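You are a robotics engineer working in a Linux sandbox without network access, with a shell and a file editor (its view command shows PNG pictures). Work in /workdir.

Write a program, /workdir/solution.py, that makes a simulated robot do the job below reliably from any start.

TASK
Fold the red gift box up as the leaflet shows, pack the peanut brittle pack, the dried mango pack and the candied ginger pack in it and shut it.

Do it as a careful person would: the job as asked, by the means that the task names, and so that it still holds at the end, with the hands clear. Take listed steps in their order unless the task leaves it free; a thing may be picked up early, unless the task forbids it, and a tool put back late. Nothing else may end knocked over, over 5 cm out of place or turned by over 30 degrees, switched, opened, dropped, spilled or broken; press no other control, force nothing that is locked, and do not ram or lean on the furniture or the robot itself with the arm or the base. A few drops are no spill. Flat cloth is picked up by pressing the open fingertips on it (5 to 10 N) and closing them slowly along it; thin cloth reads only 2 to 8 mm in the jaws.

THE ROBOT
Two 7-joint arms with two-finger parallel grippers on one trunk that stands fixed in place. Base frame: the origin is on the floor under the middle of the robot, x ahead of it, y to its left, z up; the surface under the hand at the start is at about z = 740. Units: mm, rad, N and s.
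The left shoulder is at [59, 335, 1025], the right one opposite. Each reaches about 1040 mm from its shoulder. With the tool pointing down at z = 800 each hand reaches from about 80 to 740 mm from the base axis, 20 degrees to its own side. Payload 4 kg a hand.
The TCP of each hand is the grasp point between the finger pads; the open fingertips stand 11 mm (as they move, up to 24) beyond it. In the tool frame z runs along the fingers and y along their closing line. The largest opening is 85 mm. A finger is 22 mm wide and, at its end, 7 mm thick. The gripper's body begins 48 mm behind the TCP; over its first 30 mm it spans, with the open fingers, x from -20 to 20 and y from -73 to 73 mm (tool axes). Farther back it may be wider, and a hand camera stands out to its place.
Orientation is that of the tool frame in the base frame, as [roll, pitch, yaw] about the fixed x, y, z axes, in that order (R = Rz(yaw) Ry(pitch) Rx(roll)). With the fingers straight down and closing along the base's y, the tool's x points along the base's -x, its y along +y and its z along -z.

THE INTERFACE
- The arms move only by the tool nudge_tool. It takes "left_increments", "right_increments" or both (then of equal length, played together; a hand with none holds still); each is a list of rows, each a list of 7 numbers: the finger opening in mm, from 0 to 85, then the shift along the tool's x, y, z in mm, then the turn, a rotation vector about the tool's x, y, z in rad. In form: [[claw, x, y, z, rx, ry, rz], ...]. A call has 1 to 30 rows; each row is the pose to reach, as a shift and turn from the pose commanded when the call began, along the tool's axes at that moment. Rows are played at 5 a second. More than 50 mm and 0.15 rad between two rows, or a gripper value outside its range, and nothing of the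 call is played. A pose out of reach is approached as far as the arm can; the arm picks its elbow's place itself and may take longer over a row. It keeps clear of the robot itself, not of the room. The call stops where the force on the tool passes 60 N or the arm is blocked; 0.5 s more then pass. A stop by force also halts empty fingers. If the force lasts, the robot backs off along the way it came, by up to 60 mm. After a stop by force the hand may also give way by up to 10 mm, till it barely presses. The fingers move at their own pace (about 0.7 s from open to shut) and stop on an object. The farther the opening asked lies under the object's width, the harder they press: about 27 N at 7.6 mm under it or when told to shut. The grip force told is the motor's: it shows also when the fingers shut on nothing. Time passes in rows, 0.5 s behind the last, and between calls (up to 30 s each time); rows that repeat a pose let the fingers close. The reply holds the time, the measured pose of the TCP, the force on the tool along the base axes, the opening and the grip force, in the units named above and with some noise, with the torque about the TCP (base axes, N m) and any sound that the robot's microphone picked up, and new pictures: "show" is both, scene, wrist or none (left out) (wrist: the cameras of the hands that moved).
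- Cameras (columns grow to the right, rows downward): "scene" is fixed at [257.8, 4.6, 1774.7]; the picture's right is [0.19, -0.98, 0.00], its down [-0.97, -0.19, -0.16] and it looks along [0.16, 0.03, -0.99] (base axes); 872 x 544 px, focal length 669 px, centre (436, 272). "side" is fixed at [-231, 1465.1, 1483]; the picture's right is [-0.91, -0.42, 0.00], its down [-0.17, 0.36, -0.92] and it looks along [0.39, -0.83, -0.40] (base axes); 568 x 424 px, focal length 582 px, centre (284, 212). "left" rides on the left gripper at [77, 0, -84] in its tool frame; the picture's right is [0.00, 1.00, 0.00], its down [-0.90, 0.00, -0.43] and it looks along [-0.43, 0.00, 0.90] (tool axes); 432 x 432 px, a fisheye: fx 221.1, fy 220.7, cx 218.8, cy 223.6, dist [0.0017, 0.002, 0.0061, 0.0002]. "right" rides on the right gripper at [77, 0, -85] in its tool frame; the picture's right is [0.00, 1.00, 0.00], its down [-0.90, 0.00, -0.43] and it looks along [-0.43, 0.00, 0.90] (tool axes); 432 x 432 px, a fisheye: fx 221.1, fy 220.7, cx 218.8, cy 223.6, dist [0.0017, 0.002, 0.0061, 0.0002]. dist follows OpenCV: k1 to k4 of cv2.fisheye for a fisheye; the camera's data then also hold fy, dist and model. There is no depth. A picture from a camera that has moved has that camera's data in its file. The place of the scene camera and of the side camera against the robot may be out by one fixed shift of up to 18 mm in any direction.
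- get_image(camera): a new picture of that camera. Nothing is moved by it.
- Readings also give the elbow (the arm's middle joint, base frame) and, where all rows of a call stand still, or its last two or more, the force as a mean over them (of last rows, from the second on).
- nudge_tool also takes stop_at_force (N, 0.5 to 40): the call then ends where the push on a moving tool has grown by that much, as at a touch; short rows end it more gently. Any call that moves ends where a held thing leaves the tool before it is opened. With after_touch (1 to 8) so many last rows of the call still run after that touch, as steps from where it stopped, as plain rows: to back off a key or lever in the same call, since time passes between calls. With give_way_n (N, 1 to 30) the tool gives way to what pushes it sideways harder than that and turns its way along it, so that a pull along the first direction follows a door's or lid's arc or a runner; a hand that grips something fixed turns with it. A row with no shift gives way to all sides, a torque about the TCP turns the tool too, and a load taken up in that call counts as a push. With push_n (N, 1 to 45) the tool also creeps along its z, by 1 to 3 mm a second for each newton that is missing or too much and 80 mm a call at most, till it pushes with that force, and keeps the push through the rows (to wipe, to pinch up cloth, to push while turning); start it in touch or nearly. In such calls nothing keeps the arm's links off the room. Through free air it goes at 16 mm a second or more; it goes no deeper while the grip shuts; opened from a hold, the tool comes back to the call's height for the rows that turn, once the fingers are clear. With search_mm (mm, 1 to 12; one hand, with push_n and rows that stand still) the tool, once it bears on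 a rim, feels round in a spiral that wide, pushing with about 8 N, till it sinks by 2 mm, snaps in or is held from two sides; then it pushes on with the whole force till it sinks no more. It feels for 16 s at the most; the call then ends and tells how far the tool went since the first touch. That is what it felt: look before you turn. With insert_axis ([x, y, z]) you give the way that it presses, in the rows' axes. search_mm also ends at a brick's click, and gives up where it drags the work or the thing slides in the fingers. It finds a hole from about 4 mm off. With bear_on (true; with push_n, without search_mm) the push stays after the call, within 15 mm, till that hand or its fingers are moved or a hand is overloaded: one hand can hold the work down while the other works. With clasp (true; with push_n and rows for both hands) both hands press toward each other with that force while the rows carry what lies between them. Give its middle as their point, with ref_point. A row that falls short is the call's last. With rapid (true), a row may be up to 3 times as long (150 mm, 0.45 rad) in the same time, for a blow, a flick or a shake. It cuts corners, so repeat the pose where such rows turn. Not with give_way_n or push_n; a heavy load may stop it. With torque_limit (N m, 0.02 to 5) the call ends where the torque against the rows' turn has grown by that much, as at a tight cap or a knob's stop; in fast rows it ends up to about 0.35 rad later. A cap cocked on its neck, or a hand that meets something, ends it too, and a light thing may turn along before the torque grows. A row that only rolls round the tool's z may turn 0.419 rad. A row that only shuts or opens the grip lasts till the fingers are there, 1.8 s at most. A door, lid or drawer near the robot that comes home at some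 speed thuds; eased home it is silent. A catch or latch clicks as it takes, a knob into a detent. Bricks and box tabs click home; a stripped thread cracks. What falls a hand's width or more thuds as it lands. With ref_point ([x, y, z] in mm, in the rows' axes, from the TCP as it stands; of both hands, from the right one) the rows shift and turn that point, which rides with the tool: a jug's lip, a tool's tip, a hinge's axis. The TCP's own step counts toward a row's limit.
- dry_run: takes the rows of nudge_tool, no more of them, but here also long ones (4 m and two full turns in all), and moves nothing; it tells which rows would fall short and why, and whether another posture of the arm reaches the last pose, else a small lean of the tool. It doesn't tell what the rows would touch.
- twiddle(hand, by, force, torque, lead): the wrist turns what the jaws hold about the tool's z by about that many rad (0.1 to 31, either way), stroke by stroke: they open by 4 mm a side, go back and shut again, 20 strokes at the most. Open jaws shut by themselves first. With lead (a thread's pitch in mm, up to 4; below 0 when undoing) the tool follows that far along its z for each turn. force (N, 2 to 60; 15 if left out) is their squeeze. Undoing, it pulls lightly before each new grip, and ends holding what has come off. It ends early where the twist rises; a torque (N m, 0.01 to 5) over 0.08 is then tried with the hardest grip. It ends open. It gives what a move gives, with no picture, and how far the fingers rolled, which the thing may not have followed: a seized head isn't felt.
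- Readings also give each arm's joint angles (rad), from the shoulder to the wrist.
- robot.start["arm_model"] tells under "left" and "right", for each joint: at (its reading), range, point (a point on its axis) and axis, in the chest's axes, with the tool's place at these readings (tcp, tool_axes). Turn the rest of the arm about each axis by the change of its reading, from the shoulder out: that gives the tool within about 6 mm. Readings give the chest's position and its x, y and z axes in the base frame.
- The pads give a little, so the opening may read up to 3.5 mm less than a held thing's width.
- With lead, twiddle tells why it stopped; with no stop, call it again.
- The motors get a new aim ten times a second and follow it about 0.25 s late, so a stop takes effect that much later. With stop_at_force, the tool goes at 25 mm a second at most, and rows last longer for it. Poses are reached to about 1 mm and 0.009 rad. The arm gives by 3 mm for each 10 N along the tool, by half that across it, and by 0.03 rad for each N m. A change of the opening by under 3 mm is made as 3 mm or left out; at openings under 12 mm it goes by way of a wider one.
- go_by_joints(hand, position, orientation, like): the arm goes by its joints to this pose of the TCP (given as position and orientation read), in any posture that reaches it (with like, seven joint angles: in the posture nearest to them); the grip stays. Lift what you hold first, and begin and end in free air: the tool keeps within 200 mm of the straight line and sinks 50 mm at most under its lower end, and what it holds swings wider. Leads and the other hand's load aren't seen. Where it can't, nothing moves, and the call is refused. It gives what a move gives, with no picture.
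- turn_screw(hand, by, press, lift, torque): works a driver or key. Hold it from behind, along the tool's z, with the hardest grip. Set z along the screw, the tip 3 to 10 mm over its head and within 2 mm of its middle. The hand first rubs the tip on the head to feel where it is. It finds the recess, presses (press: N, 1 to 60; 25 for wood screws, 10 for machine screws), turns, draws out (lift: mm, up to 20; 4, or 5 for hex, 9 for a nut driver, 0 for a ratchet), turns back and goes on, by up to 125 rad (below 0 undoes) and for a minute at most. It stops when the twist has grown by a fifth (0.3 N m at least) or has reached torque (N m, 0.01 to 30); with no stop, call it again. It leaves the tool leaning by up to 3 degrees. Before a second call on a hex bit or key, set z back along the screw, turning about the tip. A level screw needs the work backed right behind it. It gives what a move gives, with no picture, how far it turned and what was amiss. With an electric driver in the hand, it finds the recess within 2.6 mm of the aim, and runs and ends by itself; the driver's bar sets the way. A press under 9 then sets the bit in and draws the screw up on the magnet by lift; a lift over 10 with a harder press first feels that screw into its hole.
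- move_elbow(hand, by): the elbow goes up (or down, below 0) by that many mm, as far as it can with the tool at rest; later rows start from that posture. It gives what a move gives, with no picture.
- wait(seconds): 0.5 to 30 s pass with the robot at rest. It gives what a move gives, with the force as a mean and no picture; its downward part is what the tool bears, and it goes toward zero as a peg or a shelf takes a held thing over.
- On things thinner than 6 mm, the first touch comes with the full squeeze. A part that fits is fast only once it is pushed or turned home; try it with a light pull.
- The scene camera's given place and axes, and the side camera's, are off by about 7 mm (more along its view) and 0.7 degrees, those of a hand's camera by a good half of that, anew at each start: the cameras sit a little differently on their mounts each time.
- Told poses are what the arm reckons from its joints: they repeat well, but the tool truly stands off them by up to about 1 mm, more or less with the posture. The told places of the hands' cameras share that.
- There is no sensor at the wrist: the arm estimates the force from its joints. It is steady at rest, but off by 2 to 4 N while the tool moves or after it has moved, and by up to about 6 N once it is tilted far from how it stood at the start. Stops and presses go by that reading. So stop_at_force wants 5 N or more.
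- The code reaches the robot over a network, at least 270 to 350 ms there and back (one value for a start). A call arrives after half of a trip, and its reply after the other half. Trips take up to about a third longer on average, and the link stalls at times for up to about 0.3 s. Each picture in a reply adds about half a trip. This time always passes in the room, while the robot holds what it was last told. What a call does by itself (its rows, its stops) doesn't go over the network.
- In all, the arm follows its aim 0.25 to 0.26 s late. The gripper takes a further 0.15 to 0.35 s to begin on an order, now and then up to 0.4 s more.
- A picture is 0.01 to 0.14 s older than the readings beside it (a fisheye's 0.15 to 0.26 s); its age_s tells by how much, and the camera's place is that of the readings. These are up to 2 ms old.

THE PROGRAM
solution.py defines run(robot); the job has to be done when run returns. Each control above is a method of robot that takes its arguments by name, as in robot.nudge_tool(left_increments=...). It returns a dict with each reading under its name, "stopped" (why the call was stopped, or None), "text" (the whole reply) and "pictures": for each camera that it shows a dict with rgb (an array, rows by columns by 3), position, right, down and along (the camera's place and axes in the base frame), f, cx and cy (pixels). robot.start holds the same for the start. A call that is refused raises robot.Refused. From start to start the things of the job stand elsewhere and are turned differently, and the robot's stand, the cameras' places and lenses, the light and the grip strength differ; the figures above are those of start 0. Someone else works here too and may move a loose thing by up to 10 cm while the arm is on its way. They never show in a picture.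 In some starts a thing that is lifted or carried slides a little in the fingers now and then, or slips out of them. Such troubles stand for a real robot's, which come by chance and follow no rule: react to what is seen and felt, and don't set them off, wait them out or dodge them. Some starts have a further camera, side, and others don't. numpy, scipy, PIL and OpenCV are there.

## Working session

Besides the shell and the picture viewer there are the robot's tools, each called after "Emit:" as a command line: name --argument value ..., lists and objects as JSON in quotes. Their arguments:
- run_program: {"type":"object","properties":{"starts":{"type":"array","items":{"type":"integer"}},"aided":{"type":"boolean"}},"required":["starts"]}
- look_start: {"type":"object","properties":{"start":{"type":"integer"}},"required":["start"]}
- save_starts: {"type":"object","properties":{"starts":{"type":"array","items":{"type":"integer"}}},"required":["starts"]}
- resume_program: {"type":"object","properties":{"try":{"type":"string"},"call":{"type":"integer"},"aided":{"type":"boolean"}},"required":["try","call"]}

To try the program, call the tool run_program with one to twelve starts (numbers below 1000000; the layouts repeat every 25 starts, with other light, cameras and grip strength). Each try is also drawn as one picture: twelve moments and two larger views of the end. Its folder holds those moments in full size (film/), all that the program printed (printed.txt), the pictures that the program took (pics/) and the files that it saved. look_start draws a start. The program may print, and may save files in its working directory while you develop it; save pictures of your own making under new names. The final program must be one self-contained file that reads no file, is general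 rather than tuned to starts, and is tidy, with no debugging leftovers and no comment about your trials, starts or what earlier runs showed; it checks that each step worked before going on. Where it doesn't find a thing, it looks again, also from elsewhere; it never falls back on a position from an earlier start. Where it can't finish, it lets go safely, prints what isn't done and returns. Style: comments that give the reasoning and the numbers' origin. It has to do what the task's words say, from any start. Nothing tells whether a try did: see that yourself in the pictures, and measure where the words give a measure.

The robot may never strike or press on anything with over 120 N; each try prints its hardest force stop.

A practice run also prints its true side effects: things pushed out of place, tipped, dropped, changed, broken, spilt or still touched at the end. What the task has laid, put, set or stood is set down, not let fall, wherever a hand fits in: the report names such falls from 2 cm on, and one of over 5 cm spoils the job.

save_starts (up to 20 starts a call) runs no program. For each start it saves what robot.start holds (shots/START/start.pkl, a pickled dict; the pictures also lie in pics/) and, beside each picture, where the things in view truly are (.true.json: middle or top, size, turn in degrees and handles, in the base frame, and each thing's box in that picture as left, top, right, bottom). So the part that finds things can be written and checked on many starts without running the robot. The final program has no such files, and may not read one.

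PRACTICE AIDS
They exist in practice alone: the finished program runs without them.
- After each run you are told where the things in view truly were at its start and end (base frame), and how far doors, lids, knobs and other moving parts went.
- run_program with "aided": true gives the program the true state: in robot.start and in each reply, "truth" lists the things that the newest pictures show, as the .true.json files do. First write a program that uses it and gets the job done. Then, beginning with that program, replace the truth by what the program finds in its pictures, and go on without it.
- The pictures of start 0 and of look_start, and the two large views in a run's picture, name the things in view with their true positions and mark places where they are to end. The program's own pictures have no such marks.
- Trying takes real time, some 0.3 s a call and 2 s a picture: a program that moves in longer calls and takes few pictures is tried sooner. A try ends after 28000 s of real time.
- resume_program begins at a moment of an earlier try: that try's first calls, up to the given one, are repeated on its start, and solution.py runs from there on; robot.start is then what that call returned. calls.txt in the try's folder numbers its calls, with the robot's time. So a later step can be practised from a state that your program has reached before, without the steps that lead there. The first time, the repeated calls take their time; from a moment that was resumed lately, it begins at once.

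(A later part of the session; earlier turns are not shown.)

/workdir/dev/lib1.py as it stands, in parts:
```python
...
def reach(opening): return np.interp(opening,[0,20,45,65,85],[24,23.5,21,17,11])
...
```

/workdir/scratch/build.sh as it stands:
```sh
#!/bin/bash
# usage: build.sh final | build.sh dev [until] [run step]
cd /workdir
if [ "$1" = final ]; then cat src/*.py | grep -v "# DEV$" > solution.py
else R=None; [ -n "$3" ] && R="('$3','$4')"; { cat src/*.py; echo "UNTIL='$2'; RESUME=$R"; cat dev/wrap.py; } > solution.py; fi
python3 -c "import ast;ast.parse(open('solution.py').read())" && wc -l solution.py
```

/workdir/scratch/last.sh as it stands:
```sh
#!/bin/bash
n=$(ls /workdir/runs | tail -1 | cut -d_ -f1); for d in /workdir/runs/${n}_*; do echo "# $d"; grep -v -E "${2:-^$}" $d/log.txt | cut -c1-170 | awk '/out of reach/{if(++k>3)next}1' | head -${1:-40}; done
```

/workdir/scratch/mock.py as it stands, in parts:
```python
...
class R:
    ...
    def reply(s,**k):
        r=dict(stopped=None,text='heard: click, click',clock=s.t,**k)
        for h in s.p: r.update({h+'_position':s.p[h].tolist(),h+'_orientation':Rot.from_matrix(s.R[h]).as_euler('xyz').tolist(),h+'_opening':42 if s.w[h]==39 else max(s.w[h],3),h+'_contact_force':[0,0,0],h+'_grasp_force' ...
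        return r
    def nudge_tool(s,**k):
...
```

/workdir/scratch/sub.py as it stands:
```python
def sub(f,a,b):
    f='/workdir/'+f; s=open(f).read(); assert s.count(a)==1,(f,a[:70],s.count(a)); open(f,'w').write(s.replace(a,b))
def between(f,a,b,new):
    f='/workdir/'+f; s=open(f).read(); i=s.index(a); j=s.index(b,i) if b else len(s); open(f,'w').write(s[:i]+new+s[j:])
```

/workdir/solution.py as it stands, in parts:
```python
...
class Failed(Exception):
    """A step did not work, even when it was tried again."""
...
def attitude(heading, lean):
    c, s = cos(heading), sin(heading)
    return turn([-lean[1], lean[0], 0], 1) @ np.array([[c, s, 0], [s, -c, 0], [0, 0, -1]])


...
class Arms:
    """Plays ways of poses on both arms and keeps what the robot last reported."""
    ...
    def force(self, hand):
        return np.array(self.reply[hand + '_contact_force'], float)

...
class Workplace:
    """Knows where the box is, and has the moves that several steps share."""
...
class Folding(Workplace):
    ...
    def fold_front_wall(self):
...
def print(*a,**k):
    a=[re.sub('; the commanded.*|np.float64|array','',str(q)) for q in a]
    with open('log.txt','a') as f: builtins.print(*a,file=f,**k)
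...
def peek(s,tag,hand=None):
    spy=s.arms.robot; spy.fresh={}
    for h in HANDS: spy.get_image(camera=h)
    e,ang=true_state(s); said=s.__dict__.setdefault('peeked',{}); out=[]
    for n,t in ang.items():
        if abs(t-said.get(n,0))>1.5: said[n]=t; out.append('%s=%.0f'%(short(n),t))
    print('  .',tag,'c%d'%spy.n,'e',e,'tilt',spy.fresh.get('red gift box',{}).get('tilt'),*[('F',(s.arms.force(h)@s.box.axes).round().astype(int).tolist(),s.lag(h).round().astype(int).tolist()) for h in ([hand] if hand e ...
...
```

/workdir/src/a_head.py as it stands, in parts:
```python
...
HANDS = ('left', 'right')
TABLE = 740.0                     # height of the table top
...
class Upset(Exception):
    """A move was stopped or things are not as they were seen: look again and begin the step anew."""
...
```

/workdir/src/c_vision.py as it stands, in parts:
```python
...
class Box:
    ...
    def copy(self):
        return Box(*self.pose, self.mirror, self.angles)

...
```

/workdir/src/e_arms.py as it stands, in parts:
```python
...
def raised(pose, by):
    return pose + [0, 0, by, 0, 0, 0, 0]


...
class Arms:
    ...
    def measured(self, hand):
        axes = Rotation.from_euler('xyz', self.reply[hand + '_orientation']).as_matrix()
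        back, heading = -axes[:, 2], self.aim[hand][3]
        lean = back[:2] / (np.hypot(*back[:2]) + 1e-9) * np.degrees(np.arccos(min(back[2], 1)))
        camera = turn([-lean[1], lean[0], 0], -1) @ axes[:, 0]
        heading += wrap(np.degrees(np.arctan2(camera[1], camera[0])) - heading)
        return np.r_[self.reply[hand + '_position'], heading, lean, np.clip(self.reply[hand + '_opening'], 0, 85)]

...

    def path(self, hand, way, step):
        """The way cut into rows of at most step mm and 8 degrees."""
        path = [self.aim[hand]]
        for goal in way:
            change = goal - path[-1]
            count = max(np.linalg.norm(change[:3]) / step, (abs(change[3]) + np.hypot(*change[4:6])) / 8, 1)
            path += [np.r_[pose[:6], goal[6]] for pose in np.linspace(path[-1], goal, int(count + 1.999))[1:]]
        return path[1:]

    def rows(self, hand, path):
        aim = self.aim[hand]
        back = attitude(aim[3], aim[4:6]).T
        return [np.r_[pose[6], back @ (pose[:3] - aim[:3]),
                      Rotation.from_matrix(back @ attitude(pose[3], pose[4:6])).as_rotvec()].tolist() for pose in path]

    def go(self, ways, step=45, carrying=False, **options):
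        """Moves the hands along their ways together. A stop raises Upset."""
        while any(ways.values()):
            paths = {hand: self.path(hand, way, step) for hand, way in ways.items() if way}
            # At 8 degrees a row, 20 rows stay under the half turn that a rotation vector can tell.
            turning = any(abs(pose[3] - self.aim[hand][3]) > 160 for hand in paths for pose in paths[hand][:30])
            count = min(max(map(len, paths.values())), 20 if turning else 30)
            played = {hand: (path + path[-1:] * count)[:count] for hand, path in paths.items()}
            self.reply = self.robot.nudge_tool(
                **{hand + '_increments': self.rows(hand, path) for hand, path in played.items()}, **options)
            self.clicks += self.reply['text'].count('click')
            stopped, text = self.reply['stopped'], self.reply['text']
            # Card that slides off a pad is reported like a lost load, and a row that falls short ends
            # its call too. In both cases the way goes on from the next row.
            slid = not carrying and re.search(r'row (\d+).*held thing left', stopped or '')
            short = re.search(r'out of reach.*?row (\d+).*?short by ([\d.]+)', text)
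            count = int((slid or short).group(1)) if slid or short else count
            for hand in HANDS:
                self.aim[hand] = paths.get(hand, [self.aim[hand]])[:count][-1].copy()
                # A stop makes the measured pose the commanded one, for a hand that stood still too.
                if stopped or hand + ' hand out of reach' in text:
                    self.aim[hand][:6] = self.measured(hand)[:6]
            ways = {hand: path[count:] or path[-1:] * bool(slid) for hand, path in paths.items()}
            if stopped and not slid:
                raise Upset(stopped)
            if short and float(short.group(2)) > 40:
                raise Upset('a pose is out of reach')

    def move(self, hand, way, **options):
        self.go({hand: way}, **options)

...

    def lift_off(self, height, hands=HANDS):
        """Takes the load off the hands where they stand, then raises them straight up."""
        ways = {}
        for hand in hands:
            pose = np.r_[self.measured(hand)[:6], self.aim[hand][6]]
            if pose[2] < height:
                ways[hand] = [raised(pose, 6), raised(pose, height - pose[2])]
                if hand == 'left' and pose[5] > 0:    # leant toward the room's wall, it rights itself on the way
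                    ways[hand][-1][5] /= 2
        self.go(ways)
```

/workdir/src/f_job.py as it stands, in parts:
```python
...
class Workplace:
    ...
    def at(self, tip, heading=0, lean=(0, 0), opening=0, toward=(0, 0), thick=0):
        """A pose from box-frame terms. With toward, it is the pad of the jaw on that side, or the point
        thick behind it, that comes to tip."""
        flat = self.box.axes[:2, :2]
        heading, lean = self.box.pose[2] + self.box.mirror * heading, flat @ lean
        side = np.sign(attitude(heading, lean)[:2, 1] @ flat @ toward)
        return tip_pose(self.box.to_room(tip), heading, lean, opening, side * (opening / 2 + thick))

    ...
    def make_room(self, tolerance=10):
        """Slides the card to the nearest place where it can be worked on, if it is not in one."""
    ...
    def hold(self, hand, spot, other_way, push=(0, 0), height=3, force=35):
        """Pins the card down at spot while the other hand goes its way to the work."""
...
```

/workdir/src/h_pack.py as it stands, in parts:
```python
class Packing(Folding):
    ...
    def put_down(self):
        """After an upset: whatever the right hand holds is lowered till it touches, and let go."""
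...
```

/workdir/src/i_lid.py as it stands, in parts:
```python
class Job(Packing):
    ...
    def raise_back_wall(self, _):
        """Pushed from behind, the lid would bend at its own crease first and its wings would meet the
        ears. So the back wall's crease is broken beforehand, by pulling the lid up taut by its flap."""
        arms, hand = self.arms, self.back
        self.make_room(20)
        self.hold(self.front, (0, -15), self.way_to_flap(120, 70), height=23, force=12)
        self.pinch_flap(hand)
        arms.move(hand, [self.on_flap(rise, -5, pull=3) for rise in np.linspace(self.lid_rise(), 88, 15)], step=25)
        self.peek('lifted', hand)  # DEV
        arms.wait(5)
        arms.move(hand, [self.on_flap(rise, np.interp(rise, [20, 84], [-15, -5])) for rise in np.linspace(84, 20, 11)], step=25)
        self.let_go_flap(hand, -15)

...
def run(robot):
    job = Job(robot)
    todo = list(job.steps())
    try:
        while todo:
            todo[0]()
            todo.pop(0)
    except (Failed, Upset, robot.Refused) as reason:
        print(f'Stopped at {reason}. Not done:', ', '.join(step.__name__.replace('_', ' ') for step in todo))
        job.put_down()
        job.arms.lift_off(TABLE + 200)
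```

```bash
cd /workdir; PYTHONPATH=scratch python3 - <<'EOF'
from sub import *
between('src/e_arms.py','''    def go(self, ways''','''    def move(self, hand''','''    def go(self, ways, step=45, carrying=False, **options):
        """Moves the hands along their ways together. A stop raises Upset."""
        hitches = 0
        while any(ways.values()):
            paths = {hand: self.path(hand, way, step) for hand, way in ways.items() if way}
            # At 8 degrees a row, 20 rows stay under the half turn that a rotation vector can tell.
            turning = any(abs(pose[3] - self.aim[hand][3]) > 160 for hand in paths for pose in paths[hand][:30])
            count = min(max(map(len, paths.values())), 20 if turning else 30)
            played = {hand: (path + path[-1:] * count)[:count] for hand, path in paths.items()}
            self.reply = self.robot.nudge_tool(
                **{hand + '_increments': self.rows(hand, path) for hand, path in played.items()}, **options)
            stopped, text = self.reply['stopped'], self.reply['text']
            self.clicks += text.count('click')
            # Card that slides off a pad is reported like a lost load, and a row that falls short ends
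            # its call too. In both cases the way goes on from the next row.
            slid = not carrying and re.search(r'row (\\d+).*held thing left', stopped or '')
            hitch = slid or re.search(r'out of reach.*?row (\\d+)', text)
            count, hitches = (int(hitch.group(1)), hitches + 1) if hitch else (count, hitches)
            ways = {}
            for hand in HANDS:
                path = paths.get(hand, [self.aim[hand]])
                self.aim[hand], ways[hand] = path[:count][-1].copy(), path[count:] or path[-1:] * bool(slid)
                # A stop makes the measured pose the commanded one, for a hand that stood still too.
                if stopped or hand + ' hand out of reach' in text:
                    self.aim[hand][:6] = self.measured(hand)[:6]
            if stopped and not slid or hitches > 8:
                raise Upset(stopped or 'the way is out of reach')

''')
sub('src/e_arms.py','''    def path(self, hand, way, step):''','''    def raise_elbow(self, hand):
        self.reply = self.robot.move_elbow(hand=hand, by=200)

    def path(self, hand, way, step):''')
sub('src/i_lid.py','''        self.make_room(20)
        self.hold(self.front, (0, -15)''','''        self.make_room(20)
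        arms.move(self.front, [self.at((0, 5, 150), 0, (0, 28))])
        with suppress(arms.robot.Refused):            # an elbow that has drifted inward is in the other wrist's way
            arms.raise_elbow(self.front)
        self.hold(self.front, (0, -15)''')
EOF
sed -n '/def go/,/def settle/p' src/e_arms.py | tail -8; cat scratch/sub.py; grep -n "def " scratch/mock.py
```

```text
                    self.aim[hand][:6] = self.measured(hand)[:6]
            if stopped and not slid or hitches > 8:
                raise Upset(stopped or 'the way is out of reach')

    def move(self, hand, way, **options):
        self.go({hand: way}, **options)

    def settle(self):
def sub(f,a,b):
    f='/workdir/'+f; s=open(f).read(); assert s.count(a)==1,(f,a[:70],s.count(a)); open(f,'w').write(s.replace(a,b))
def between(f,a,b,new):
    f='/workdir/'+f; s=open(f).read(); i=s.index(a); j=s.index(b,i) if b else len(s); open(f,'w').write(s[:i]+new+s[j:])
11:    def __init__(s):
13:    def reply(s,**k):
17:    def nudge_tool(s,**k):
31:    def go_by_joints(s,hand,position,orientation,like): s.p[hand]=np.array(position); s.R[hand]=Rot.from_euler('xyz',orientation).as_matrix(); s.t+=6; return s.reply()
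32:    def wait(s,seconds): s.t+=seconds; return s.reply()
33:    def get_image(s,camera): s.k+=1; s.t+=0.5; return s.reply(pictures={camera:pics[min(s.k-1,8)]['pic']})
34:def look(s,*o,views=None):
40:def views_over(s,h,spot): state['job']=s; state['h']=h; return over(s,h,spot)
41:def carry2(s,*a): carry(s,*a); state['done']+=1
42:def find(views):
```

```bash
cd /workdir; sed -i 's/^    def wait(s,seconds)/    def move_elbow(s,hand,by): s.t+=2; return s.reply()\n&/' scratch/mock.py; cat > dev/exp.py <<'EOF'
def experiment(job):
    self=job; arms=job.arms; old=Workplace.press
    def press(self,hand,pose,force,push=(0,0)):
        arms.move(hand,[pose(-7)]); free=arms.force(hand)
        old(self,hand,pose,force,push)
        if force<40: return
        self.peek('before',hand)
        way=(arms.aim[hand]-arms.measured(hand))[:3]; aim=arms.aim[hand]
        axis=attitude(aim[3],aim[4:6]).T@way/np.linalg.norm(way)
        try:
            arms.reply=arms.robot.nudge_tool(**{hand+'_increments':[[0]*7]*5},push_n=14 if 0 else 40,insert_axis=axis.tolist(),bear_on=True)
            print('free',free,arms.reply['stopped'],[l[:150] for l in arms.reply['text'].split('\n') if not l.startswith(('left_','right_','chest'))])
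        except arms.robot.Refused as e: print('refused',e)
    Workplace.press=press
    settle=Arms.settle
    def settle2(s): print('settle',[(s.measured(h)-s.aim[h])[:6] for h in HANDS]); settle(s)
    Arms.settle=settle2
    try: self.fold_front_wall()
    finally: Workplace.press=old; Arms.settle=settle
    raise Failed('exp')
EOF
scratch/build.sh dev none 040 fold_front_wall; cat dev/exp.py >> solution.py
```

```text
1483 solution.py
```

Emit:
resume_program --try "040_start5" --call 114 --aided true

```text
start 5: the program ran to its end; ended at 373 s after 86 calls; force stops 0; side effects: none; picture: runs/042_start5/film.png
truly, at the start (base frame, mm): red gift box middle [461.0, 304.0, 741.0], turned 179.0 degrees; peanut brittle pack middle [481.0, -107.0, 758.0], turned -159.0 degrees; red gift box inside top [461.0, 303.0, 743.0], turned 179.0 degrees; dried mango pack middle [508.0, -180.0, 758.0], turned -159.0 degrees; candied ginger pack middle [536.0, -253.0, 758.0], turned -159.0 degrees; red gift box back wall middle [459.0, 206.0, 741.0], turned to -0.0 degrees (shut 90.0, open 0.0); red gift box left back ear middle [575.0, 205.0, 741.0], turned to 0.0 degrees (shut 90.0, open 0.0); red gift box lid middle [458.0, 113.0, 741.0], turned to -0.0 degrees (shut 90.0, open 0.0); red gift box left side middle [576.0, 303.0, 741.0], turned to 0.0 degrees (shut 90.0, open 0.0); red gift box left lid wing middle [563.0, 109.0, 741.0], turned to 0.0 degrees (shut 90.0, open 0.0); gift box leaflet middle [749.0, 218.0, 873.0], turned -79.0 degrees; red gift box right back ear middle [344.0, 208.0, 741.0], turned to 0.0 degrees (shut 90.0, open 0.0); sweets board middle [508.0, -180.0, 744.0], turned -159.0 degrees; red gift box right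 side middle [345.0, 306.0, 741.0], turned to 0.0 degrees (shut 90.0, open 0.0); red gift box right lid wing middle [352.0, 112.0, 741.0], turned to 0.0 degrees (shut 90.0, open 0.0); red gift box front wall middle [462.0, 403.0, 741.0], turned to -0.0 degrees (shut 90.0, open 0.0)
truly, at the end (base frame, mm): red gift box middle [433.0, 298.0, 742.0], turned 179.0 degrees; peanut brittle pack middle [481.0, -107.0, 758.0], turned -159.0 degrees; red gift box inside top [433.0, 296.0, 743.0], turned 179.0 degrees; dried mango pack middle [508.0, -180.0, 758.0], turned -159.0 degrees; candied ginger pack middle [536.0, -253.0, 758.0], turned -159.0 degrees; red gift box wall top middle [435.0, 369.0, 789.0], turned to 93.4 degrees (shut 90.0, open 0.0); red gift box right lid wing middle [323.0, 106.0, 742.0], turned to 0.0 degrees (shut 90.0, open 0.0); red gift box lid middle [429.0, 106.0, 741.0], turned to 0.0 degrees (shut 90.0, open 0.0); red gift box right back ear middle [367.0, 225.0, 766.0], turned to 82.0 degrees (shut 90.0, open 0.0); red gift box right front ear middle [372.0, 370.0, 766.0], turned to 89.6 degrees (shut 90.0, open 0.0); red gift box front wall middle [435.0, 372.0, 766.0], turned to 89.4 degrees (shut 90.0, open 0.0); red gift box inner wall middle [435.0, 365.0, 765.0], turned to 85.7 degrees (shut 90.0, open 0.0); red gift box back wall middle [431.0, 199.0, 742.0], turned to -0.0 degrees (shut 90.0, open 0.0); red gift box lid flap middle [427.0, 18.0, 742.0], turned to 0.1 degrees (shut 90.0, open 0.0); red gift box left back ear middle [496.0, 222.0, 766.0], turned to 82.4 degrees (shut 90.0, open 0.0); red gift box left front ear middle [497.0, 367.0, 766.0], turned to 89.6 degrees (shut 90.0, open 0.0)
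truly, parts that move: red gift box back wall turns from 90 (shut) to 0 (open) degrees: -0 at the start, -1.6 to 1.5 on the way, -0 at the end; red gift box left back ear turns from 90 (shut) to 0 (open) degrees: 0 at the start, -74.3 to 148.8 on the way, 82.4 at the end; red gift box lid turns from 90 (shut) to 0 (open) degrees: -0 at the start, -0 to 0.1 on the way, 0 at the end; red gift box left side turns from 90 (shut) to 0 (open) degrees: 0 at the start, 0 to 159.5 on the way, 89.8 at the end; red gift box left lid wing turns from 90 (shut) to 0 (open) degrees: 0 at the start, 0 to 0 on the way, 0 at the end; red gift box right back ear turns from 90 (shut) to 0 (open) degrees: 0 at the start, -71.3 to 148.3 on the way, 82 at the end; red gift box right side turns from 90 (shut) to 0 (open) degrees: 0 at the start, 0 to 158.6 on the way, 89.8 at the end; red gift box right lid wing turns from 90 (shut) to 0 (open) degrees: 0 at the start, 0 to 0 on the way, 0 at the end
```

```bash
cd /workdir; scratch/last.sh 50 'XXX' | cut -c1-250; grep -A0 free runs/042*/log.txt
```

```text
# /workdir/runs/042_start5
  . pinched c135 e [-0.6  0.3 -0.1] tilt 0 ('F', [1, -3, 1], [0, -1, 0]) iw=29 wt=7 Nbe=82 Fbe=82 fw=3 Ns=87 Fs=87 Nfe=82 Ffe=84
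  . pulled c138 e [-0.4  0.8  0.3] tilt 2 ('F', [2, 3, -4], [0, 1, 0]) iw=16 wt=3 fw=80 Nfe=88 Ffe=88 Ns=85
settle [([-0.1,  0.5, -0.2,  0.1, -0.2, -0.2]), ([-0.1,  0.2,  0.5, -0.1, -0. , -0.2])]
 c144 t284 cost0.01 mv2 e0.0,1.1,0.2 fw=41/42 iw=14/16
  STOP c157 roll_inner_wall 30 (left hand): the held thing left the tool
  . tight 10.4 c161 e [-1.6  1.4  0. ] tilt 0 ('F', [1, 1, 3], [1, 1, 0]) Ffe=90 wt=56 iw=122 fw=91 Nfe=90 Ns=88
  . before c171 e [-1.8  1.4 -0.9] tilt 0 ('F', [-1, -2, 26], [5, 7, 24]) wt=62 iw=117
  STOP c172 press 5 (right hand): the arm was blocked
free [-0.7 -0.4  0.4] stopped in row 5 (right hand): the arm was blocked ['clock: 331.2', "right joints allow a turn about the tool's z of: [1.222, -6.283]", 'stops so fa
  . pressed 9.2 c174 e [-2.6  2.6 -1. ] tilt 0 ('F', [-2, -3, 2], [4, 5, 22]) wt=64 iw=115
  . eased 14.8 c177 e [-1.8  4.4 -1.2] tilt 0 ('F', [-1, 0, 2], [4, 7, 22]) wt=55
  . before c188 e [-1.1  2.6 -0.8] tilt 0 ('F', [-2, 0, 7], [6, 7, 28]) wt=60 iw=120
free [-1.7  0.7 -0.5] None ['clock: 353.8', "right joints allow a turn about the tool's z of: [1.396, -6.283]", 'stops so far: 1']
  . pressed 9.2 c191 e [-1.1  2.9 -0.8] tilt 1 ('F', [-2, -5, 33], [5, 7, 26]) wt=62 iw=118
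  TEXT c192 pinch heard: click, click
  . eased 15.1 c194 e [-1.8  3.9 -1.4] tilt 4 ('F', [-2, -8, 40], [5, 5, 19]) wt=95 iw=86 Ns=90 Fs=90 bw=-2
settle [([ 1.1,  1.6, -2.3, -0.3, -0.1, -0. ]), ([ -8.4, -11.6, -32.9,  -0.4,  -1.5,  -3.2])]
 c200 t372 cost0.01 mv11 e-0.8,1.3 fw=90/89 wt=84/93 iw=97/86 Fs=92 Ffe=90/90 Nfe=90/90
FAILED Failed('exp')
end c200 t372 elbow (639.1, 'raise_front_wall') end 788.0
free [-0.7 -0.4  0.4] stopped in row 5 (right hand): the arm was blocked ['clock: 331.2', "right joints allow a turn about the tool's z of: [1.222, -6.283]", 'stops so far: 1', 'stopped in row 5 (right hand): the arm was blocked
--
free [-1.7  0.7 -0.5] None ['clock: 353.8', "right joints allow a turn about the tool's z of: [1.396, -6.283]", 'stops so far: 1']
```

```bash
cd /workdir; PYTHONPATH=scratch python3 - <<'EOF'
from sub import *
between('src/e_arms.py','''    def lift_off(''',None,'''    def lift_off(self, height, hands=HANDS):
        """Takes the load off the hands where they stand, lets go of any card and raises them straight up."""
        ways = {}
        for hand in hands:
            pose = self.measured(hand)
            pinches = pose[6] > self.aim[hand][6] + 1.5
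            pose[6] = min(pose[6] + 25, 85) if pinches else self.aim[hand][6]
            rise = max(height - pose[2], 45 * pinches)
            if rise > 0:
                ways[hand] = [pose] * (5 if pinches else 0) + [raised(pose, 6), raised(pose, rise)]
                if hand == 'left' and pose[5] > 0:    # leant toward the room's wall, it rights itself on the way
                    ways[hand][-1][5] /= 2
        self.go(ways)
''')
sub('src/i_lid.py','''        job.put_down()
        job.arms.lift_off(TABLE + 200)
''','''    for clear_hands in (job.put_down, lambda: job.arms.lift_off(TABLE + 200)):
        with suppress(Upset, robot.Refused):
            clear_hands()
''')
EOF
scratch/build.sh dev none; for s in 2 20; do timeout 500 python3 scratch/mock.py $s 2>&1 | tail -4; done
```

```text
1487 solution.py
DONE
end c399 t716 elbow (0, '') end 785.0

t 715.6999999999997 {}
DONE
end c401 t723 elbow (0, '') end 686.0

t 722.8999999999995 {}
```

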